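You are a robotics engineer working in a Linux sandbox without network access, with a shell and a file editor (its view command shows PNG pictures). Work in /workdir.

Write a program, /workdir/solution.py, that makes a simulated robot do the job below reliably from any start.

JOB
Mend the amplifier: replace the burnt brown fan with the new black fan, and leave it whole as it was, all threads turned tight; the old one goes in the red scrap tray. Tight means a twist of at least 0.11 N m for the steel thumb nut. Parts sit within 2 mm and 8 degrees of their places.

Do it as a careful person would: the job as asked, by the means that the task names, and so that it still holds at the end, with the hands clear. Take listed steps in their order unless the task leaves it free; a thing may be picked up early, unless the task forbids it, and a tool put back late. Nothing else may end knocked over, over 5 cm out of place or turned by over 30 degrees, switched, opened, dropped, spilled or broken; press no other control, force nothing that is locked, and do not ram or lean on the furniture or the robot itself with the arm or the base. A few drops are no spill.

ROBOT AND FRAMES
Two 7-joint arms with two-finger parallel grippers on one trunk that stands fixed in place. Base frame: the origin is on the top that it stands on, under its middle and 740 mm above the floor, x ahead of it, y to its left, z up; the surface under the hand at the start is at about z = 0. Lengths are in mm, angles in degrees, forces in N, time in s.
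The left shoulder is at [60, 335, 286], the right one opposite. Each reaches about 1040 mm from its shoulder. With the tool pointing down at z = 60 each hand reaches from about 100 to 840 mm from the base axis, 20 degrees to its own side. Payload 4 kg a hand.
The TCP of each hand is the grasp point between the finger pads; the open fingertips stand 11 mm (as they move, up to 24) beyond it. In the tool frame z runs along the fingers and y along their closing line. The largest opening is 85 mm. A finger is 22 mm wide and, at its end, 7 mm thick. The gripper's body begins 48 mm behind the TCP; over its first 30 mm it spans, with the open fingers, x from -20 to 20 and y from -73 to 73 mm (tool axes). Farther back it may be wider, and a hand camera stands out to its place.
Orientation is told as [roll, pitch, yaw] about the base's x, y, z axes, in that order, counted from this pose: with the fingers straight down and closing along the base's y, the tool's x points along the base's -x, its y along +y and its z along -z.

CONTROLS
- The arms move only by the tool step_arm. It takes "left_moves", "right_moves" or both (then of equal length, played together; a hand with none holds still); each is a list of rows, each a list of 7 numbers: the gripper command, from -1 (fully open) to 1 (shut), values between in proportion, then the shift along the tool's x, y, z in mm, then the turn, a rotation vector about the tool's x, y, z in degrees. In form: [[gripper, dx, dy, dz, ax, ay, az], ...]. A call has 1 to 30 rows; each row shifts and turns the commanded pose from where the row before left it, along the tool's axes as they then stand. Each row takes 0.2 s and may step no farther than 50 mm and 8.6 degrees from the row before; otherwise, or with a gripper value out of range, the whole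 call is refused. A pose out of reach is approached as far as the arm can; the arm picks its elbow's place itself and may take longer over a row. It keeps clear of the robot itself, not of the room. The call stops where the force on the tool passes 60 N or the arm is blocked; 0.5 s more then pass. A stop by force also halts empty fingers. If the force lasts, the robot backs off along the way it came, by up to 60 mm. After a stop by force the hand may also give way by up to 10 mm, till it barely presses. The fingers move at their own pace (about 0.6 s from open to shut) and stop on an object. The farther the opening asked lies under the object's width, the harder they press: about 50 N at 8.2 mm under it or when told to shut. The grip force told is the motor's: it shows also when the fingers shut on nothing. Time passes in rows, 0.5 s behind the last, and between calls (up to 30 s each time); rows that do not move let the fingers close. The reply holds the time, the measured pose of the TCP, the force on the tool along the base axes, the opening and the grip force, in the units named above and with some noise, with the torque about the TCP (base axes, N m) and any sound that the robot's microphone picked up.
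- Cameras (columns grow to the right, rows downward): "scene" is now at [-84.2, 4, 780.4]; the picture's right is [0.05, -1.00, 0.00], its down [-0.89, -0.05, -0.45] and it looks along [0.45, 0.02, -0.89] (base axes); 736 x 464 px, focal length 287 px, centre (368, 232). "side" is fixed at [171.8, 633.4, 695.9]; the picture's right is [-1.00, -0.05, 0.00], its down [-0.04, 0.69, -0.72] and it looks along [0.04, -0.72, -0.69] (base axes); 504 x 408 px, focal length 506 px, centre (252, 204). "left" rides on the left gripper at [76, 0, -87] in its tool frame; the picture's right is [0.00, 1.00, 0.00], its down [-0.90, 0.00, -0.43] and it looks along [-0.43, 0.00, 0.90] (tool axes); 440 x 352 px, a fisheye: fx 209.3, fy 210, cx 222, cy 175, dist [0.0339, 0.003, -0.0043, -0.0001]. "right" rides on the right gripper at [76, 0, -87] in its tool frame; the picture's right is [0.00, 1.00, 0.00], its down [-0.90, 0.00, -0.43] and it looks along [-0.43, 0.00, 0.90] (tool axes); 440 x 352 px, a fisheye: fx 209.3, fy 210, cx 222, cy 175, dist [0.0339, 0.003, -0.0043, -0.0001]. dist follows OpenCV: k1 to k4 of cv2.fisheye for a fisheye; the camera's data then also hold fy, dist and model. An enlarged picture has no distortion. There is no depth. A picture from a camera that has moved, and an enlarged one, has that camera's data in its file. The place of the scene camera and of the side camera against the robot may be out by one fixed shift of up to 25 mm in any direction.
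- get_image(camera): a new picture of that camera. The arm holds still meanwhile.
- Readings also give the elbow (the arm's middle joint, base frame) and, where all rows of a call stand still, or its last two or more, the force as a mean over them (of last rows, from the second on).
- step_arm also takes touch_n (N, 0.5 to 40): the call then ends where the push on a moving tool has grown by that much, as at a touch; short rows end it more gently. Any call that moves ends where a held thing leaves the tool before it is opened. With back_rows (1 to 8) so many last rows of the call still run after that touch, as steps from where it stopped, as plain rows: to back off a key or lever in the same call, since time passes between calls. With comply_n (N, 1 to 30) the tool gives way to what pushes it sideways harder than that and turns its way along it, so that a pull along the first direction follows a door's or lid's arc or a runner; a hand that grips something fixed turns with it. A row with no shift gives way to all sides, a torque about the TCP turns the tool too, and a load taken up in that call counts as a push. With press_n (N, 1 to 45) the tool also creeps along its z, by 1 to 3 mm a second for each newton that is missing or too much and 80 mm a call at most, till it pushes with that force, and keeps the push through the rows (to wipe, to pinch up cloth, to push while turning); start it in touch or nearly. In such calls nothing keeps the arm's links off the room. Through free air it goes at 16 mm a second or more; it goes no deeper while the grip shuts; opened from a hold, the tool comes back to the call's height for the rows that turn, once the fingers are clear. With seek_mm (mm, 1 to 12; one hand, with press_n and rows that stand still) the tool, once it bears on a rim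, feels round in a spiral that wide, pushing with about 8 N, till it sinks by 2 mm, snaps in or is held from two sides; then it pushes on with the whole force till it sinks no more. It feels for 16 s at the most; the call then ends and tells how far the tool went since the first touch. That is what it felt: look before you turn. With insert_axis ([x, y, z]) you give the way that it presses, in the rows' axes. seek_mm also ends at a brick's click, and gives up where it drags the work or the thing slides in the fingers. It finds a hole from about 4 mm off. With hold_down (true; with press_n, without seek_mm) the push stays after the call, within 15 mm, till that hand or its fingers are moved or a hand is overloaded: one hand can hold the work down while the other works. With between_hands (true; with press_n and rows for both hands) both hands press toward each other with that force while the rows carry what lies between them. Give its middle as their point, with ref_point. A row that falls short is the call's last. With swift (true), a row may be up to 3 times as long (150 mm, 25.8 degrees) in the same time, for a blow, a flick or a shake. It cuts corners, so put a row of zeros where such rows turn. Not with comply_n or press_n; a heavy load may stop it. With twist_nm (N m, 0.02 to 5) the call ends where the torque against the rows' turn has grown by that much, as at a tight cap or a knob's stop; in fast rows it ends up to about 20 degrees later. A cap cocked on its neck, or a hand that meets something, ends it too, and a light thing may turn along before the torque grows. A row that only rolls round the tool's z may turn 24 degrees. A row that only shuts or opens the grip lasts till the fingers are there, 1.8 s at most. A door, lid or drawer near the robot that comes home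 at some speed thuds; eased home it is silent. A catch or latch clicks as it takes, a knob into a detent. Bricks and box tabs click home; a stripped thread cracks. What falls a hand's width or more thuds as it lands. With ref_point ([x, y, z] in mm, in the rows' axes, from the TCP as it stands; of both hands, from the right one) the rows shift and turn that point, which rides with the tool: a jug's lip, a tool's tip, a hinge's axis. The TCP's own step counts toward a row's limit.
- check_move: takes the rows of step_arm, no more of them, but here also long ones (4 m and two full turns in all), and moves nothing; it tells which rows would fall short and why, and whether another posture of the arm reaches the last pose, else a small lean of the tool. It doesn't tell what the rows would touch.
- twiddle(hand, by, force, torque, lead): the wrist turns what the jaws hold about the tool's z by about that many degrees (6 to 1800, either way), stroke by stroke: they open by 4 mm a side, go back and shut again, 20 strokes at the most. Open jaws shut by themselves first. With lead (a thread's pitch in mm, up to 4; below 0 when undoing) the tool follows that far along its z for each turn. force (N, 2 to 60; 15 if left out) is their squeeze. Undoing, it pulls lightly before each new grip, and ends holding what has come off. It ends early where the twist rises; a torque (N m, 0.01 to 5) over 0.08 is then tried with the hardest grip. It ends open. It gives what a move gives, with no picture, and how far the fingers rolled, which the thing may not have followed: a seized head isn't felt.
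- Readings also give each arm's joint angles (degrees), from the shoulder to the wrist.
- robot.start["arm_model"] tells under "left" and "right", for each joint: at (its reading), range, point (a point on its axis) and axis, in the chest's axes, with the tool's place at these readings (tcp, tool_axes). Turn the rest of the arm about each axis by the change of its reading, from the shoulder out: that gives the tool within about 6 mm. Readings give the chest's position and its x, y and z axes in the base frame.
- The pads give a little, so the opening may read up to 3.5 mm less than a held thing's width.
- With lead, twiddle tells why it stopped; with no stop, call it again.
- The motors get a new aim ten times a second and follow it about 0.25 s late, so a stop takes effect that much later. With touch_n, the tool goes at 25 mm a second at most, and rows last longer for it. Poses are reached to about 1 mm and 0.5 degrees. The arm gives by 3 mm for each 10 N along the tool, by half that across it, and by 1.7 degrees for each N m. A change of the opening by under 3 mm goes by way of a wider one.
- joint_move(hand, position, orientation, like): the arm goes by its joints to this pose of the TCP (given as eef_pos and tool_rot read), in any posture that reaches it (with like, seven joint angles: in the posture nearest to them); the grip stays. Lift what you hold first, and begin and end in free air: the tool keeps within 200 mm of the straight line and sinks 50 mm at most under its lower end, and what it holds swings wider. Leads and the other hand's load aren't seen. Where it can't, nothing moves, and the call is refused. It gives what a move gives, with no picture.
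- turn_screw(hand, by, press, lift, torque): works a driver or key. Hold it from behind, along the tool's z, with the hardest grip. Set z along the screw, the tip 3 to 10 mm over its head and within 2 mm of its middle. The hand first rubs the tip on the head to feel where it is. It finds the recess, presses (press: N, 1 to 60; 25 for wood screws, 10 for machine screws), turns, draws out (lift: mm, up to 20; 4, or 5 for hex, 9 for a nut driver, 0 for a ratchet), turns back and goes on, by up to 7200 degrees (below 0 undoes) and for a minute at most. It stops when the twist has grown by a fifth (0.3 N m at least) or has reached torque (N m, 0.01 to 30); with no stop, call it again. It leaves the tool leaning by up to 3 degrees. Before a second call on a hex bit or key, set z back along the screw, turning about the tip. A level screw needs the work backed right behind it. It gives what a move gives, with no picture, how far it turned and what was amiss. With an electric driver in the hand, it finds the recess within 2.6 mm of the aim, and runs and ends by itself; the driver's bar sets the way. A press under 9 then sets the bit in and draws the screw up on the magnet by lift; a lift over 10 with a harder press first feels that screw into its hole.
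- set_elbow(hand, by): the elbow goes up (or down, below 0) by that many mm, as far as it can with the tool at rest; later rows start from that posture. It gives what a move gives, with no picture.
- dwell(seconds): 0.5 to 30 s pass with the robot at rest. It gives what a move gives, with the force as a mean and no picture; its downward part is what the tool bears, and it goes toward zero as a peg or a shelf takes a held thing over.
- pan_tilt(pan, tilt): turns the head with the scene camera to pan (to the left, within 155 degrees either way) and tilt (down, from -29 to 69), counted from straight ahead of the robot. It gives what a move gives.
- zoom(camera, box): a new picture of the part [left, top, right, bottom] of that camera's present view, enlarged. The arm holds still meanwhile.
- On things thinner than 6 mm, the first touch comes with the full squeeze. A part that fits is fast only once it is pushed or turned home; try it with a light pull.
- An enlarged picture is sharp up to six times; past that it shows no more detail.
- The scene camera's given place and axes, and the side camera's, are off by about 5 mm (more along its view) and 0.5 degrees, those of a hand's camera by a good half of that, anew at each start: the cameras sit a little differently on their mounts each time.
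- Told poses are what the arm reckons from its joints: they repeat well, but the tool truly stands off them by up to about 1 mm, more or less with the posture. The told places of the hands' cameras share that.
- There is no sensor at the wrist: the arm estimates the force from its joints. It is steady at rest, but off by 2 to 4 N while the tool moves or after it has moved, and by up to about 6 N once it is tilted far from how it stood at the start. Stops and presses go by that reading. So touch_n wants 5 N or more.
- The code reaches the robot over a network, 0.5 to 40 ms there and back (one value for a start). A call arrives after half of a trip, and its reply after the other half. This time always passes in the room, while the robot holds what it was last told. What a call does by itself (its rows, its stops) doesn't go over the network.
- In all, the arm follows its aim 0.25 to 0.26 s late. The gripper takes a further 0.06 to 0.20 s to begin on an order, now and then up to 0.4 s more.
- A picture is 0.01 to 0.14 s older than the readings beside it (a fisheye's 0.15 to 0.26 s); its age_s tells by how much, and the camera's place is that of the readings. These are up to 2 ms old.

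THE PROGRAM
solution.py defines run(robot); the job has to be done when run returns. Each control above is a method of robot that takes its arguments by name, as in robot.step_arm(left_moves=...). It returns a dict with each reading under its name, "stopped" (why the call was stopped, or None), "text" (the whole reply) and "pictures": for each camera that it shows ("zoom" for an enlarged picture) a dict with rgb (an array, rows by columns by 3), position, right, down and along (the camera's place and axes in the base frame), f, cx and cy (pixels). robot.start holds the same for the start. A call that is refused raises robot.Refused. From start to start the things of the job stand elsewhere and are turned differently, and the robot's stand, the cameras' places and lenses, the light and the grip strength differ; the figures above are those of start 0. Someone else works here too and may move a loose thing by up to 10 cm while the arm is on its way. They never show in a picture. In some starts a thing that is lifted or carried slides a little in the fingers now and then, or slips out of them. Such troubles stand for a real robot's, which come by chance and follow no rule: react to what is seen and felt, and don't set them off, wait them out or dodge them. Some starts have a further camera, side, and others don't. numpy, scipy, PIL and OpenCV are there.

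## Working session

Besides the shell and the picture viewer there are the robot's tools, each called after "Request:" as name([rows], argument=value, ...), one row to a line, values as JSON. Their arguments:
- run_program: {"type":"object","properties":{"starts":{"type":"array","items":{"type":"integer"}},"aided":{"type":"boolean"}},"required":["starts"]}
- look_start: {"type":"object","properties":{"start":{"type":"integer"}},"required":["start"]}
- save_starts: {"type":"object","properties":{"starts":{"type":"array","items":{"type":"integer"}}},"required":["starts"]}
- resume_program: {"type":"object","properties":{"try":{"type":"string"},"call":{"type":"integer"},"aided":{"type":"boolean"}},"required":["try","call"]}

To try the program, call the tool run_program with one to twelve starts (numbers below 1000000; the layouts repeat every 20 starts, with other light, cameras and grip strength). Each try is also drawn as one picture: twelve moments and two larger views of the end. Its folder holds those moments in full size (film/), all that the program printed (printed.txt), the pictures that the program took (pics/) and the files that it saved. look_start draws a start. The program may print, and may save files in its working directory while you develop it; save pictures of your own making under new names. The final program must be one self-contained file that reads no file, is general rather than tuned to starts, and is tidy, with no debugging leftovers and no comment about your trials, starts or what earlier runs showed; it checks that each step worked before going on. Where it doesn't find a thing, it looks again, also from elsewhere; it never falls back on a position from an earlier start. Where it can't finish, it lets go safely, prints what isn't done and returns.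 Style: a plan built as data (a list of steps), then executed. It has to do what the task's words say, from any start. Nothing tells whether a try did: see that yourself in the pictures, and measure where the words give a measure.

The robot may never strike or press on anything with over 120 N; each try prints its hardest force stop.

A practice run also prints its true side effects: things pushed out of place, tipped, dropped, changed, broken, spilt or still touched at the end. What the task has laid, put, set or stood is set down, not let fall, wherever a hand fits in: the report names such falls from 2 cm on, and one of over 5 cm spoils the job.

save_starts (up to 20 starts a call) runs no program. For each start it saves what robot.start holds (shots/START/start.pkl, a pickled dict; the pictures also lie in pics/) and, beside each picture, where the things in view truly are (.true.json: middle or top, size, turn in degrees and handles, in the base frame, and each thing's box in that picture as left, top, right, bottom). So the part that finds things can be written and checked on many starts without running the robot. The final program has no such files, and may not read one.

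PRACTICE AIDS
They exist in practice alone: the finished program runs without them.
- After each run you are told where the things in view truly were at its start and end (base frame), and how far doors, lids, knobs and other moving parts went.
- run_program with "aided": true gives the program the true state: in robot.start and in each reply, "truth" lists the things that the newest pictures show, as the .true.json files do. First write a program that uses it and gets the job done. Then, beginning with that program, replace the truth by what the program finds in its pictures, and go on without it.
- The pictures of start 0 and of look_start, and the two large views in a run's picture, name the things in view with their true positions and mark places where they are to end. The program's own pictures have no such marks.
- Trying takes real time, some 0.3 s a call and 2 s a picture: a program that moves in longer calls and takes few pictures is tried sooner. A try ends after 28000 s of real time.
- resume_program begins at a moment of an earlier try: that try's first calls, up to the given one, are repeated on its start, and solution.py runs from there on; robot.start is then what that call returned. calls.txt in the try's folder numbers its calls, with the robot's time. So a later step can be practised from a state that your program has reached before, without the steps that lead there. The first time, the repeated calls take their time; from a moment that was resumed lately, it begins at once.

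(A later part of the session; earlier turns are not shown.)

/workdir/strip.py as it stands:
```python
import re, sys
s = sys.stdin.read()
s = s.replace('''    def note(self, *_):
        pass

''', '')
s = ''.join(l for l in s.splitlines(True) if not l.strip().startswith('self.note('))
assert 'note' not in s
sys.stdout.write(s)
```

View /tmp/o.png

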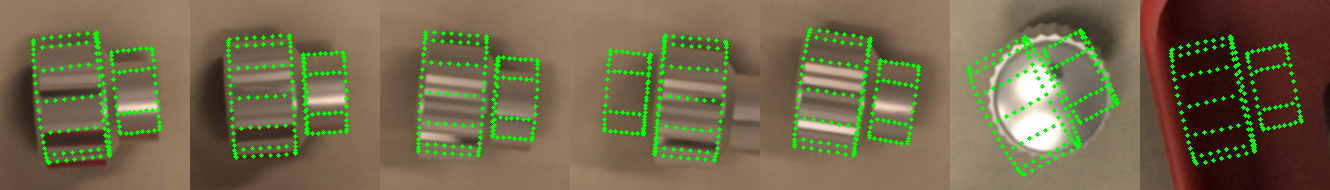

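```bash
cd /workdir; ls; wc -l src/*.py; cat build.sh
```

```text
__pycache__
base.py
build.sh
dev.py
e1.py
e2.py
e3.py
e4.py
e5.py
e6.py
e7.py
e8.py
e9.py
mk_resume.py
mont.py
mont2.py
off.py
p1.py
p2.py
p3.py
pics
rect.py
runs
shots
show.sh
solution.py
src
start0
strip.py
sub.py
sum.sh
t1.py
t10.py
t11.py
t12.py
t13.py
t14.py
t15.py
t16.py
t17.py
t2.py
t3.py
t4.py
t5.py
t6.py
t7.py
t8.py
t9.py
tab.py
tab2.py
tail.py
v
x1.py
x2.py
x3.py
x4.py
x5.py
x6.py
   77 src/a_geom.py
  274 src/b_view.py
  145 src/c_things.py
  236 src/d_hand.py
  770 src/e_job.py
   48 src/f_plan.py
 1550 total
#!/bin/bash
cd /workdir
if [ "$1" = final ]; then cat src/*.py | python3 strip.py > solution.py; else cat src/*.py tail.py > solution.py; fi
python3 -m py_compile solution.py && python3 -m pyflakes solution.py 2>/dev/null; wc -l solution.py; awk 'length>125' solution.py | wc -l
```

```bash
cd /workdir; cat src/a_geom.py src/b_view.py
```

```text
"""Replaces the amplifier's burnt fan with the new one.

The things are found by fitting models of their edges to the cameras' pictures; heights, the studs
and the nuts' seats are felt. PLAN, at the end of the file, lists the steps. Units: mm, degrees, N.
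"""

from contextlib import suppress
from dataclasses import dataclass
from itertools import product

import numpy as np
import cv2
from scipy.ndimage import map_coordinates
from scipy.optimize import least_squares
from scipy.spatial.transform import Rotation

# ---------------------------------------------------------------- rigid poses (4 x 4, mm)

UP = np.array([0.0, 0.0, 1.0])
POINTING_DOWN = np.diag([-1.0, 1.0, -1.0])


def turn(rotvec):
    """Rotation matrix of a rotation vector given in degrees."""
    return cv2.Rodrigues(np.radians(np.asarray(rotvec, float)))[0]


def rotvec(R):
    return Rotation.from_matrix(R).as_rotvec(degrees=True)


def pose(p=(0, 0, 0), R=np.eye(3)):
    T = np.eye(4)
    T[:3, :3], T[:3, 3] = R, p
    return T


def level(p, yaw=0.0):
    return pose(p, turn([0, 0, yaw]))


def raised(T, by):
    return pose(T[:3, 3] + by * UP, T[:3, :3])


def inverse(T):
    return pose(-T[:3, :3].T @ T[:3, 3], T[:3, :3].T)


def apply(T, points):
    return np.asarray(points, float) @ T[:3, :3].T + T[:3, 3]


def yaw_of(T):
    return np.degrees(np.arctan2(T[1, 0] - T[0, 1], T[0, 0] + T[1, 1]))


def lean_of(T):
    """The rotation vector that tips the vertical onto the frame's z."""
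    return unit(np.cross(UP, T[:3, 2])) * tilt_of(T)


def tilt_of(T):
    return np.degrees(np.arccos(np.clip(T[2, 2], -1, 1)))


def wrap(angle, period=360.0):
    return (angle + period / 2) % period - period / 2


def unit(v):
    return v / np.maximum(np.linalg.norm(v, axis=-1, keepdims=True), 1e-9)


def apart(a, b):
    """Horizontal distance of two points."""
    return float(np.hypot(a[0] - b[0], a[1] - b[1]))


# ---------------------------------------------------------------- pictures

CHANNELS = {
    "light": lambda c: c.mean(2),
    "blue": lambda c: c[..., 2] - c[..., :2].max(2),
    "red": lambda c: c[..., 0] - c[..., 1:].max(2),
    "yellow": lambda c: c[..., :2].mean(2) - c[..., 2],
}
DARK = 25.0  # added to a brightness before it divides a contrast


class View:
    """A picture with its camera; `mount` corrects the camera's told place."""

    def __init__(self, picture, mount=np.eye(4), hidden_by=()):
        self.rgb = cv2.GaussianBlur(np.asarray(picture["rgb"], np.float32), (0, 0), 0.7)
        axes = np.array([picture["right"], picture["down"], picture["along"]], float).T
        self.told = pose(picture["position"], Rotation.from_matrix(axes).as_matrix())
        self.camera = self.told @ mount
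        self.eye = self.camera[:3, 3]
        self.focal = np.array([picture["f"], picture.get("fy", picture["f"])], float)
        self.centre = np.array([picture["cx"], picture["cy"]], float) - 0.5
        self.size = np.array(self.rgb.shape[1::-1])
        self.fisheye = picture["dist"] if picture.get("model") == "fisheye" else None
        self.hidden_by = list(hidden_by)
        self.channels = {name: make(self.rgb) for name, make in CHANNELS.items()}

    def project(self, points):
        c = (np.asarray(points, float) - self.eye) @ self.camera[:3, :3]
        if self.fisheye is None:
            flat = c[..., :2] / np.maximum(c[..., 2:], 1.0)
        else:
            angle = np.arctan2(np.linalg.norm(c[..., :2], axis=-1, keepdims=True), c[..., 2:])
            bent = angle * (1 + sum(k * angle ** (2 * i + 2) for i, k in enumerate(self.fisheye)))
            flat = unit(c[..., :2]) * np.where(angle < 1.05, bent, 9.0)
        return self.centre + self.focal * flat

    def shows(self, pixels, margin=0.0):
        return ((pixels >= margin) & (pixels <= self.size - 1 - margin)).all(-1)

    def pixel_size(self, point):
        return np.linalg.norm(self.eye - point) / self.focal[0]

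    def tint(self, points):
        """How warm the picture's colour is at these points, and how light against its bright parts."""
        rows_columns = self.project(points).T[::-1]
        rgb = np.median([map_coordinates(plane, rows_columns, order=1) for plane in self.rgb.transpose(2, 0, 1)], axis=1)
        return (rgb[0] - rgb[2]) / (rgb.mean() + 10), rgb.mean() / np.percentile(self.channels["light"], 80)

    def plan(self, middle, half, cell):
        """The picture laid out on the level plane through `middle`.

        Gives the cells' points, which of them are seen, their colours and each channel's relative slope.
        """
        ticks = np.arange(-np.ceil(half / cell), np.ceil(half / cell) + 1) * cell
        x, y = np.meshgrid(ticks, ticks)
        points = np.asarray(middle, float) + np.stack([x, y, 0 * x], -1)
        pixels = self.project(points).astype(np.float32)
        seen = self.shows(pixels) & ~blocked(self.eye, points.reshape(-1, 3), self.hidden_by).reshape(x.shape)
        rgb = cv2.GaussianBlur(self.rgb, (0, 0), max(0.3, 0.5 * cell / self.pixel_size(middle)))
        rgb = cv2.remap(rgb, pixels, None, cv2.INTER_LINEAR, borderMode=cv2.BORDER_REPLICATE)
        light = cv2.GaussianBlur(rgb.mean(2), (0, 0), 1.0) + DARK
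        slopes = {name: (cv2.Sobel(make(rgb), -1, 1, 0) + 1j * cv2.Sobel(make(rgb), -1, 0, 1)) * seen / (4 * light)
                  for name, make in CHANNELS.items()}
        return points, seen, rgb, slopes


def box_distance(points, box):
    """Distance of points from a box (pose, low corner, high corner); negative inside it."""
    T, low, high = box
    local = apply(inverse(T), points)
    beyond = np.maximum(low - local, local - high)
    return np.linalg.norm(np.maximum(beyond, 0), axis=-1) + np.minimum(beyond.max(-1), 0)


def blocked(eye, points, boxes):
    """Which points lie behind one of the boxes, seen from eye."""
    hidden = np.zeros(len(points), bool)
    for T, low, high in boxes:
        back = inverse(T)
        start = apply(back, points)
        ray = apply(back, eye) - start
        ray[np.abs(ray) < 1e-9] = 1e-9
        a, b = (np.asarray(low) - start) / ray, (np.asarray(high) - start) / ray
        enter, leave = np.minimum(a, b).max(1), np.maximum(a, b).min(1)
        hidden |= (enter < leave) & (leave > 0) & (enter < 1)
    return hidden


# ---------------------------------------------------------------- finding edge models in pictures

class Edges:
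    """Points along level edges of a part, with their outward directions.

    sign: how the channel changes going outward (0: either way).
    wall: the height of the wall below the edge; where that wall faces the camera, the
    outline is its foot (a wall of None hides the point there instead).
    """

    def __init__(self, outline, z, channel, sign, wall=0.0):
        points, outward = outline
        self.points = np.c_[points, np.full(len(points), float(z))]
        self.outward = np.c_[outward, np.zeros(len(points))]
        self.channel, self.sign, self.wall = channel, sign, wall

    def seen_from(self, eye):
        """Points, directions along the edge and directions across it, in the part's frame."""
        points = self.points.copy()
        facing = ((eye - points) * self.outward).sum(1) > 0
        keep = ~facing if self.wall is None else np.ones(len(points), bool)
        points[facing, 2] -= self.wall or 0.0
        return points[keep], np.cross(UP, self.outward[keep]), self.outward[keep]


class Drum:
    """The outline of a cylinder about the part's z, and the rim of the end that faces the camera.

    ribs: further lines along the side that faces the camera.
    """

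    sign = 0

    def __init__(self, radius, top, bottom, channel, ribs=0):
        self.radius, self.ends, self.channel, self.ribs = radius, (top, bottom), channel, ribs
        self.outward = np.c_[circle(1.0, int(5 * radius))[1], np.zeros(int(5 * radius))]
        self.points = self.outward * radius + UP * bottom

    def seen_from(self, eye):
        pieces = []
        wall_faces = self.outward @ eye > self.radius
        for z, face in zip(self.ends, (UP, -UP)):
            outward = self.outward[wall_faces | ((eye[2] - z) * face[2] > 0)]
            pieces.append((outward * self.radius + UP * z, np.cross(UP, outward)))
        if np.hypot(*eye[:2]) > 2 * self.radius:
            heights = np.linspace(*self.ends, 8)[1:-1]
            for side in np.linspace(-1, 1, self.ribs + 2):
                angle = np.arctan2(eye[1], eye[0]) + side * np.arccos(self.radius / np.hypot(*eye[:2]))
                line = self.radius * np.array([np.cos(angle), np.sin(angle), 0]) + np.outer(heights, UP)
                pieces.append((line, np.tile(UP, (len(heights), 1))))
        points, along = joined(pieces)
        return points, along, unit(np.cross(along, eye - points))


def circle(radius, count, centre=(0, 0), inward=False, bars=0.0):
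    angle = (np.arange(count) + 0.5) * 2 * np.pi / count
    outward = np.c_[np.cos(angle), np.sin(angle)]
    keep = np.abs(outward * radius).min(1) >= bars
    return (outward * radius + centre)[keep], (-outward if inward else outward)[keep]


def rectangle(half_x, half_y, corner, pitch=2.5):
    points, outward = [], []
    for axis, (across, along) in enumerate([(half_x, half_y), (half_y, half_x)]):
        for side in (-1, 1):
            for t in np.linspace(corner - along, along - corner, int(2 * (along - corner) / pitch) + 1):
                points.append(np.roll([side * across, t], axis))
                outward.append(np.roll([side, 0.0], axis))
    return np.array(points), np.array(outward)


def joined(outlines):
    return tuple(np.concatenate(part) for part in zip(*outlines))


def search(view, model, turns, middle, radius, count=1, own=()):
    """The poses around `middle`, at its height, at which the model's edges best match the picture.

    turns: the orientations to try; own: boxes in the model's frame that hide parts of it.
    Gives (merit, pose) pairs, the best first.
    """
    middle = np.asarray(middle, float)
    cell = max(1.0, 0.8 * view.pixel_size(middle))
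    extent = max(np.linalg.norm(edges.points, axis=1).max() for edges in model) + 20
    points, seen, _, slopes = view.plan(middle, radius + extent, cell)
    fields = {}
    for channel, signed in {(edges.channel, edges.sign != 0) for edges in model}:
        slope = slopes[channel] / (np.abs(slopes[channel]) + 0.08)
        slope = slope if signed else slope ** 2 / (np.abs(slope) + 1e-9)
        fields[channel, signed] = np.fft.fft2(slope)
    ray = view.eye - middle
    best, which = np.full(seen.shape, -1.0), np.zeros(seen.shape, int)
    for i, R in enumerate(turns):
        stencils, total = {key: np.zeros(seen.shape, complex) for key in fields}, 0
        for edges in model:
            seen_edges = edges.seen_from(ray @ R)
            local, along, across = (v[~blocked(ray @ R, seen_edges[0], own)] @ R.T for v in seen_edges)
            flat = np.clip(local + (local - ray) * local[:, 2:] / (ray[2] - local[:, 2:]), -extent, extent)
            along, across = (v - np.outer(v[:, 2] / ray[2], ray) for v in (along, across))
            normal = 1j * (along[:, 0] + 1j * along[:, 1])
            normal *= np.sign((normal.conj() * (across[:, 0] + 1j * across[:, 1])).real) / (np.abs(normal) + 1e-9)
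            column, row = np.round(flat[:, :2] / cell).astype(int).T
            np.add.at(stencils[edges.channel, edges.sign != 0], (row, column),
                      normal * edges.sign if edges.sign else normal ** 2)
            total += len(local)
        merit = np.fft.ifft2(sum(fields[key] * np.fft.fft2(stencils[key]).conj() for key in fields)).real / total
        which[merit > best], best = i, np.maximum(best, merit)
    best[np.linalg.norm(points - middle, axis=-1) > radius] = -1
    found = []
    for _ in range(count):
        at = np.unravel_index(best.argmax(), best.shape)
        if best[at] > 0:
            found.append((float(best[at]), pose(points[at], turns[which[at]])))
        best[np.linalg.norm(points - points[at], axis=-1) < 0.5 * extent] = -1
    return found


def match_edges(view, model, T, reach, boxes):
    """For each visible model point: the point, the picture's normal, and where the edge really is."""
    found, expected = [np.zeros((0, 8))], 0
    eye = apply(inverse(T), view.eye)
    for edges in model:
        local, along, across = edges.seen_from(eye)
        points = apply(T, local)
        pixels = view.project(points)
        along, across = (view.project(apply(T, local + 0.1 * v)) - pixels for v in (along, across))
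        normal = unit(np.c_[along[:, 1], -along[:, 0]])
        per_mm = 10 * (normal * across).sum(1)
        normal *= np.sign(per_mm)[:, None]
        keep = view.shows(pixels, 3) & ~blocked(view.eye, points, boxes) & (np.abs(per_mm) > 0.05)
        if not keep.any():
            continue
        local, pixels, normal, per_mm = local[keep], pixels[keep], normal[keep], np.abs(per_mm[keep])
        expected += len(local)
        span = max(2.0, reach * float(np.median(per_mm)))
        steps = np.arange(-np.ceil(span) - 1.5, np.ceil(span) + 1.6, 0.5)
        side = np.c_[-normal[:, 1], normal[:, 0]]
        at = (pixels[:, None, None] + steps[:, None, None] * normal[:, None, None]
              + np.array([-1.5, 0, 1.5])[:, None] * side[:, None, None])
        profile, light = (map_coordinates(view.channels[name], [at[..., 1], at[..., 0]], order=1, mode="nearest")
                          .mean(2) for name in (edges.channel, "light"))
        slope = (profile[:, 4:] - profile[:, :-4]) / (light.mean(1, keepdims=True) + DARK)
        slope = slope * edges.sign if edges.sign else np.abs(slope)
        steps = steps[2:-2]
        peak = (slope[:, 1:-1] >= slope[:, :-2]) & (slope[:, 1:-1] >= slope[:, 2:])
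        merit = np.sqrt(np.maximum(slope[:, 1:-1], 0)) * peak * np.exp(-0.5 * (steps[1:-1] / span) ** 2)
        best = merit.argmax(1) + 1
        rows = np.arange(len(best))
        before, top, after = slope[rows, best - 1], slope[rows, best], slope[rows, best + 1]
        shift = steps[best] + 0.25 * (before - after) / np.minimum(before - 2 * top + after, -1e-9)
        good = (merit.max(1) > 0) & (top > 0.03)
        target = (pixels * normal).sum(1) + shift
        found.append(np.c_[local, normal, target, per_mm, np.minimum(top / 0.15, 1.0)][good])
    return np.concatenate(found), expected


def fit(view, model, guess, slack, own=(), tolerance=0.3):
    """Pose that lays the model's edges on those in the view, and the share of edges that agree.

    slack: how far the pose may be expected to lie from the guess (mm, then degrees, base axes).
    own: boxes in the model's frame that hide parts of it; tolerance: of an edge that agrees (mm).
    """
    def posed(q):
        return pose(guess[:3, 3] + q[:3], turn(q[3:]) @ guess[:3, :3])

    def misses(q):
        return ((view.project(apply(posed(q), m[:, :3])) * m[:, 3:5]).sum(1) - m[:, 5]) / m[:, 6]

    q, prior = np.zeros(6), np.diag(1.0 / np.square(slack))
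    for reach in np.maximum((3, 2, 1.2, 0.7, 0.5), 1.5 * tolerance):
        T = posed(q)
        m, expected = match_edges(view, model, T, reach, view.hidden_by + [(T @ B, *size) for B, *size in own])
        if len(m) < 12:
            return guess, 0.0
        miss = misses(q)
        slopes = np.stack([(misses(q + 0.01 * d) - miss) / 0.01 for d in np.eye(6)], 1)
        step = np.zeros(6)
        for scale in np.array([1.0, 0.6, 0.4, 0.3, 0.25]) * reach:
            weight = m[:, 7] / (1 + ((miss + slopes @ step) / scale) ** 2) ** 2 / reach ** 2
            step = -np.linalg.solve((slopes.T * weight) @ slopes + prior,
                                    (slopes.T * weight) @ miss + prior @ q)
        q = q + step
    return posed(q), float((np.abs(misses(q)) < tolerance).sum() / max(expected, 40))
```

```bash
cd /workdir; cat src/c_things.py src/d_hand.py
```

```text
# ---------------------------------------------------------------- the things of the job

LOOSE_HOLD = (3, 3, 3, 4, 4, 4)


@dataclass(eq=False)
class Shape:
    """How a kind of thing looks and is held. Its frame lies in the middle of its top face."""
    edges: list
    solids: list            # boxes (low corner, high corner) that it fills
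    height: float
    radius: float           # of its outline, seen from above
    symmetry: float         # the turn that leaves it looking the same (0: round)
    agree: float            # the share of its edges that a picture has to confirm
    width: float = 0.0      # between the pads
    depth: float = 0.0      # of the fingertips under its top face
    room: float = 0.0       # the free ground that it and the fingers need around its middle
    slack: tuple = (8, 8, 8, 10, 10, 10)  # how freely a picture may shift (mm) and turn (degrees) it
    held_slack: tuple = LOOSE_HOLD        # the same in the fingers, once they have centred it
    tolerance: float = 0.3  # how far an edge in a picture may lie from the model's
    leans: int = 0          # how far aslant it may lie
    tint: tuple = None      # points of it, and a test of their warmth and lightness that things with like edges fail
    held: list = None       # the edges that show how it sits in the fingers, if they are others
    hints: tuple = ()       # further edges that help to find it, but don't always show

    @property
    def flat(self):
        return self.width > 2 * self.height

    def turns(self, R):
        """The orientations to try for a thing that leans like R."""
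        return [R @ turn([0, 0, yaw - self.symmetry / 2]) for yaw in np.arange(0, self.symmetry or 1, 6)]

    def foot(self, T):
        """The height of its lowest point at this pose."""
        return min(apply(T, list(product(*zip(*solid))))[:, 2].min() for solid in self.solids)


HOLES = [(20, -20), (-20, 20), (20, 20), (-20, -20)]
STUDS, STUD_HEIGHT = HOLES[:2], 35.0
PITCH, THREAD_TURN = 0.7, 2170.0  # mm a turn; degrees from the thread's start to the nut's seat

SQUARE = rectangle(25, 25, 4)
BORES = joined([circle(2.4, 10, hole) for hole in HOLES])
FRAME = np.array([(s * x, t * y, 0) for s in (-1, 1) for t in (-1, 1) for x, y in ((22.5, 15), (15, 22.5))])
FAN_EDGES = [Edges(circle(23.4, 60), 0, "light", 1), Edges(BORES, 0, "light", 1)]
RINGS = [(3.9, 6.1), (9.35, 11.55), (14.85, 17.05), (19.85, 22.0), (23.35,)]

AMPLIFIER = Shape(
    [Edges(rectangle(34, 39, 4), 0, "blue", -1, 2.0),
     Edges(circle(23, 60, inward=True), 0, "blue", -1, None),
     Edges(joined([circle(3.5, 12, hole) for hole in HOLES[2:]]), 0, "blue", 1)],
    [((-38, -62, -38), (38, 62, -16)), ((-34, -39, -16), (34, 39, -0.5))]
    + [((x - 2, y - 2, 0), (x + 2, y + 2, STUD_HEIGHT)) for x, y in STUDS],
    height=38, radius=52, symmetry=180, agree=0.7)
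TRAY = Shape(
    [Edges(rectangle(50, 50, 10), 0, "red", -1, None)],
    [((-50, -50, -22), (50, 50, -18))]
    + [((wall, -50, -22), (wall + 8, 50, 0)) for wall in (-50, 42)]
    + [((-50, wall, -22), (50, wall + 8, 0)) for wall in (-50, 42)],
    height=22, radius=65, symmetry=90, agree=0.5, leans=9)
NEW_FAN = Shape(
    FAN_EDGES + [Edges(circle(9.1, 48), 0, "light", -1), Edges(SQUARE, 0, "light", 0, 20)],
    [((-25, -25, -19.5), (25, 25, -0.5))],
    height=20, radius=34, symmetry=90, agree=0.6, width=50, depth=17, room=50, leans=45,
    tint=(FRAME, lambda warmth, light: warmth < 0.25 and light < 0.55))
OLD_FAN = Shape(
    FAN_EDGES + [Edges(circle(9.0, 48), -0.5, "red", 1), Edges(SQUARE, 0, "light", 0, 20)],
    [((-25, -25, -19.5), (25, 25, -0.5))],
    height=20, radius=34, symmetry=90, agree=0.6, width=50, depth=17, room=50, leans=45,
    tint=(FRAME, lambda warmth, light: warmth > 0.25))
GUARD = Shape(
    [Edges(circle(r, 12 + 4 * int(r / 3), inward=not outer, bars=2), 0, "light", -1)
     for ring in RINGS for outer, r in enumerate(ring)]
    + [Edges(BORES, 0, "light", 1), Edges(SQUARE, 0, "light", 0)],
    [((-25, -25, -7.5), (25, 25, -0.5))],
    height=8, radius=34, symmetry=90, agree=0.7, width=50, depth=7.6, room=48, leans=45)
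NUT = Shape(
    [Edges(circle(8.3, 40), -1, "light", 0)],
    [((-9, -9, -17.5), (9, 9, 0))],
    height=18, radius=12, symmetry=0, agree=0.7, width=17.5, depth=16.5, room=36,
    slack=(4, 4, 0.3, 0.3, 0.3, 0.1), held_slack=(0.15, 0.15, 3, 3, 3, 0.1), tolerance=0.5,
    held=[Drum(8.5, -1, -11.5, "light")], hints=(Edges(circle(8.6, 40), -1, "yellow", 1),),
    tint=(FRAME / 6 - 5 * UP, lambda warmth, light: warmth < 0.75))
NUT_SIDE = [Drum(9, -0.8, -10, "light", ribs=5), Drum(6, -12, -18, "light", ribs=2)]
NUT_SIDE_DEPTH = 10.0  # of the fingertips along a nut that has fallen over


def has_fallen(shape, T):
    return shape is NUT and tilt_of(T) > 45


def fit_fallen_nut(view, middle, radius):
    """The pose of a nut that lies on its side near `middle`, with its x up, and the share of edges that agree."""
    turns = [turn((0, 0, yaw)) @ turn((0, -90, 0)) for yaw in range(0, 360, 10)]
    either_end = (np.eye(4), pose((0, 0, sum(NUT_SIDE[0].ends)), turn((180, 0, 0))))
    guesses = [G @ end for _, G in search(view, NUT_SIDE, turns, middle, radius, 2) for end in either_end]
    fits = [fit(view, NUT_SIDE, G, (4, 4, 0.3, 0.3, 0.3, 10), (), NUT.tolerance) for G in guesses]
    return max(fits, key=lambda pair: pair[1], default=(None, 0.0))


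class Thing:
    """A thing and what is known of its pose: on its own, or relative to what carries it."""

    def __init__(self, name, shape, seat=None):
        self.name, self.shape = name, shape
        self.seat = seat  # its place in the whole amplifier
        self.carrier = self.relative = None
        self.not_at = []  # places where the fingers have looked for it in vain
        self.not_by = []  # grasps at which they met something else

    def __str__(self):
        return self.name

    @property
    def pose(self):
        return self.relative if self.carrier is None else self.carrier.pose @ self.relative

    @property
    def position(self):
        return self.pose[:3, 3]

    @property
    def loose(self):
        return self.carrier is None and self.relative is not None

    @property
    def fallen(self):
        return has_fallen(self.shape, self.pose)

    @property
    def boxes(self):
        return [] if self.relative is None else [(self.pose, *solid) for solid in self.shape.solids]

    def place(self, T, carrier=None):
        self.carrier, self.relative = carrier, T if carrier is None else inverse(carrier.pose) @ T

    def like_before(self, T):
        """Of the poses that look the same as T, the one turned least from the known pose."""
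        if has_fallen(self.shape, T):
            return T
        turned = yaw_of(inverse(self.pose) @ T)
        return T @ level((0, 0, 0), (wrap(turned, self.shape.symmetry) if self.shape.symmetry else 0) - turned)


# ---------------------------------------------------------------- a hand

class Trouble(Exception):
    """Something didn't go as it should; the step may be tried again."""


class OutOfReach(Trouble):
    """The arm can't get to a place; nothing has moved."""


FULLY_OPEN = 85.0
REACH = (250.0, 700.0)  # horizontal distance from the shoulder, with the fingers down
SPIN_LIMIT = 130.0      # of the wrist's roll from the middle of its range; farther, the elbow swings out
TOUCH = 6.0             # N


def fingertip(gap):
    """How far the fingertips stand beyond the TCP at this opening."""
    return float(np.interp(gap, [0, 10, 18, 26, 38, 50, 58, 72, 85], [24, 24.4, 24.3, 24, 22.8, 21, 19.2, 15.6, 11]))


def hand_outline(gap):
    """Points on the outside of the fingers, the gripper's body, its camera and the wrist."""
    profile = [(11, 0, 0), (11, 3.5, 0), (11, 7, 0), (11, 10.5, 3.5), (11, 14, 7), (12, 17, 20), (13, 20, 32), (18, 38, 45)]
    fingers = [(x * wide, side * (gap / 2 + out), up - fingertip(gap))
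               for wide, out, up in profile for x in np.linspace(-1, 1, 7) for side in (-1, 1)]
    body = [(x, y, 48) for x in (-20, 0, 20) for y in np.linspace(-73, 73, 13)]
    camera = [(x, y, 74) for x in (-100, -80, -60, -40) for y in (-18, 0, 18)]
    wrist = [(x, y, up) for x, y in circle(42, 12)[0] for up in (85, 115, 145)]
    return np.array(fingers + body + camera + wrist)


class Hand:
    """One arm. Its frame lies at the TCP with z up the fingers, y along their closing line
    and the camera on the side of -x, so that it is level while the fingers point down."""

    def __init__(self, robot, side):
        self.robot, self.side, self.reading = robot, side, robot.start
        self.outward = 1 if side == "left" else -1
        self.shoulder = np.add(robot.start["chest position"], robot.start["arm_model"][side]["point"][1])
        self.opening = FULLY_OPEN
        self.load = None
        self.mount = None
        self.lens = View(robot.start["pictures"][side])
        self.lens_place = inverse(self.pose) @ self.lens.told

    @property
    def pose(self):
        angles = self.reading[self.side + "_tool_rot"]
        return pose(self.reading[self.side + "_eef_pos"], Rotation.from_euler("xyz", angles, degrees=True).as_matrix())

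    @property
    def position(self):
        return self.pose[:3, 3]

    @property
    def gap(self):
        return self.reading[self.side + "_finger_gap"]

    @property
    def boxes(self):
        """What of the hand can hide things from its camera."""
        half, tip = self.gap / 2, fingertip(self.gap)
        solids = [((-38, -75, 45), (38, 75, 200))]
        for wide, out, low, high in ((12, 15, -1, 40), (20, 42, 30, 75)):
            solids += [((-wide, half - 1, low - tip), (wide, half + out, high - tip)),
                       ((-wide, -half - out, low - tip), (wide, 1 - half, high - tip))]
        return [(self.pose, *solid) for solid in solids]

    # -- where the arm can go

    def reaches(self, point):
        other_shoulder = self.shoulder * (1, -1, 1)
        return REACH[0] <= apart(point, self.shoulder) <= REACH[1] and apart(point, other_shoulder) > 120

    def bearing(self, point):
        return np.degrees(np.arctan2(point[1] - self.shoulder[1], point[0] - self.shoulder[0]))

    def spin_at(self, T):
        """The wrist's roll at this pose: 0 with the camera on the side away from the shoulder."""
        return wrap(yaw_of(T) - self.bearing(T[:3, 3]) - 180)

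    @property
    def spin(self):
        """The wrist's present roll; the last joint tells which way round it is wound."""
        joint = -self.outward * self.reading[self.side + "_joint angles"][6]
        return joint + wrap(self.spin_at(self.pose) - joint)

    def at(self, point, spin):
        return level(point, self.bearing(point) + 180 + spin)

    def can_travel(self, target, height):
        """Asks the robot whether the arm would get to the target by way of that height."""
        up = raised(self.pose, max(0.0, height - self.position[2]))
        rolled = [up @ level((0, 0, 0), roll) for roll in np.linspace(0, self.spin_at(target) - self.spin, 4)]
        rows = self.rows_along([self.pose, *rolled, raised(target, max(0.0, height - target[2, 3])), target])
        return "fall short" not in self.robot.check_move(**{self.side + "_moves": rows})["text"]

    # -- moving

    def row(self, shift=(0, 0, 0), rotation=(0, 0, 0), opening=None):
        grip = 1 - 2 * (self.opening if opening is None else opening) / FULLY_OPEN
        return [float(v) for v in (grip, *POINTING_DOWN @ shift, *POINTING_DOWN @ rotation)]

    def roll_rows(self, angle, rise=0.0):
        count = int(np.ceil(abs(angle) / 19.5))
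        return [self.row((0, 0, rise / count), (0, 0, angle / count))] * count if count else []

    def rows_along(self, way):
        steps = [inverse(a) @ b for a, b in zip(way, way[1:])]
        return [self.row(step[:3, 3], rotvec(step[:3, :3])) for step in steps]

    def rows_to(self, target, pace):
        start = self.pose
        shift, lean = target[:3, 3] - start[:3, 3], lean_of(target) - lean_of(start)
        roll = wrap(yaw_of(target) - yaw_of(start))
        count = int(max(np.linalg.norm(shift) / pace, (abs(roll) + np.linalg.norm(lean)) / 8.4)) + 1
        return self.rows_along([pose(start[:3, 3] + s * shift,
                                     turn(lean_of(start) + s * lean) @ turn([0, 0, yaw_of(start) + s * roll]))
                                for s in np.linspace(0, 1, count + 1)])

    def send(self, rows, **options):
        """Plays the rows; tells whether a stop cut them short."""
        for first in range(0, len(rows), 30):
            self.reading = self.robot.step_arm(**{self.side + "_moves": rows[first:first + 30]}, **options)
            self.check_load()
            if self.reading["stopped"]:
                return True
        return False

    def check_load(self):
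        if self.load and self.gap < min(self.load.shape.width, self.load.shape.height) - 4:
            thing, self.load = self.load, None
            thing.place(thing.pose)
            raise Trouble(f"the {thing} slipped out of the fingers")

    def move(self, target, pace=40.0):
        """A straight move through free air."""
        if self.send(self.rows_to(target, pace) + [self.row()]):
            raise Trouble(f"the {self.side} hand was stopped on its way")
        miss = inverse(self.pose) @ target
        if np.linalg.norm(miss[:3, 3]) > 8 or np.linalg.norm(rotvec(miss[:3, :3])) > 6:
            raise Trouble(f"the {self.side} hand didn't get where it should")

    def settle(self, target):
        """Takes out what a move has left of the way."""
        for _ in range(2):
            miss = inverse(self.pose) @ target
            if np.hypot(*apply(miss, -20 * UP)[:2]) < 0.5 and np.linalg.norm(rotvec(miss[:3, :3])) < 0.5:
                break
            self.move(target)

    def feel(self, target, pace=2.0, force=TOUCH):
        """A slow straight move; tells whether it ended at a touch.

        The arm's sense of force wavers, so a touch counts once it is felt again at the same place.
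        """
        touch = None
        while self.send(self.rows_to(target, pace), touch_n=force):
            if touch is not None and np.linalg.norm(self.position - touch) < 1:
                return True
            touch = self.position
        return False

    def touch_down(self, target, clear, pace):
        """From `clear` mm right over the target down by feel; tells the height of the touch."""
        self.settle(raised(target, clear))
        if not self.feel(raised(target, -7), pace):
            raise Trouble(f"the {self.load} found nothing to stand on")
        return self.position[2]

    def roll_to(self, spin):
        self.send([self.row()] + self.roll_rows(spin - self.spin))

    def lift_elbow(self):
        self.reading = self.robot.set_elbow(hand=self.side, by=300)

    def rise(self, height, pace=30.0):
        if self.position[2] < height - 3:
            self.move(raised(self.pose, height - self.position[2]), pace)

    def travel(self, target, height):
        """Up to that height, across, and down to the target: the last of the way down by feel."""
        self.rise(height)
        across = raised(target, max(0.0, height - target[2, 3]))
        if abs(self.spin_at(across) - self.spin) > 50:
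            self.roll_to(self.spin_at(across))
        self.move(across, 30.0 if self.load else 45.0)
        drop = across[2, 3] - target[2, 3]
        if drop > 50:
            self.move(raised(target, 35), 20.0)
        if drop > 1 and self.feel(target, 5.0, TOUCH + 4):
            raise Trouble(f"the {self.side} hand met something on its way down")

    def swing_to(self, point, spin):
        """A move by the joints that ends with the elbow up and forward, far from the joints' ends."""
        T = self.at(point, spin)
        like = [-self.outward * self.bearing(point), 20, 0, 90, 0, 70, -self.outward * spin]
        self.reading = self.robot.joint_move(hand=self.side, position=[float(v) for v in point],
                                             orientation=[0.0, 0.0, float(yaw_of(T))], like=[float(v) for v in like])
        if self.reading["stopped"]:
            raise Trouble(f"the {self.side} arm was stopped on its way")

    # -- gripping

    def open(self, opening):
        if self.load:
            self.load.place(self.load.pose)
        self.opening, self.load = min(opening, FULLY_OPEN), None
        self.send([self.row()])

    def shut(self, width):
        """Closes the fingers; tells whether they hold something of that width."""
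        self.opening = 0.0
        self.send([self.row()] * 2)
        return abs(self.gap - width) < 3

    # -- looking

    def view(self, picture):
        """The picture, with its camera placed by the hand's own reading."""
        picture = {**picture, "position": apply(self.pose, self.lens_place[:3, 3])}
        return View(picture, np.eye(4) if self.mount is None else self.mount, self.boxes)

    def wide_view(self):
        return self.view(self.robot.get_image(camera=self.side)["pictures"][self.side])

    def close_view(self, point, radius):
        self.lens.camera = self.pose @ self.lens_place
        self.lens.eye = self.lens.camera[:3, 3]
        half = np.clip(radius / self.lens.pixel_size(point), 36, 150)
        middle = np.clip(self.lens.project(point), half, self.lens.size - half)
        box = [int(v) for v in (*(middle - half), *(middle + half))]
        return self.view(self.robot.zoom(camera=self.side, box=box)["pictures"]["zoom"])
```

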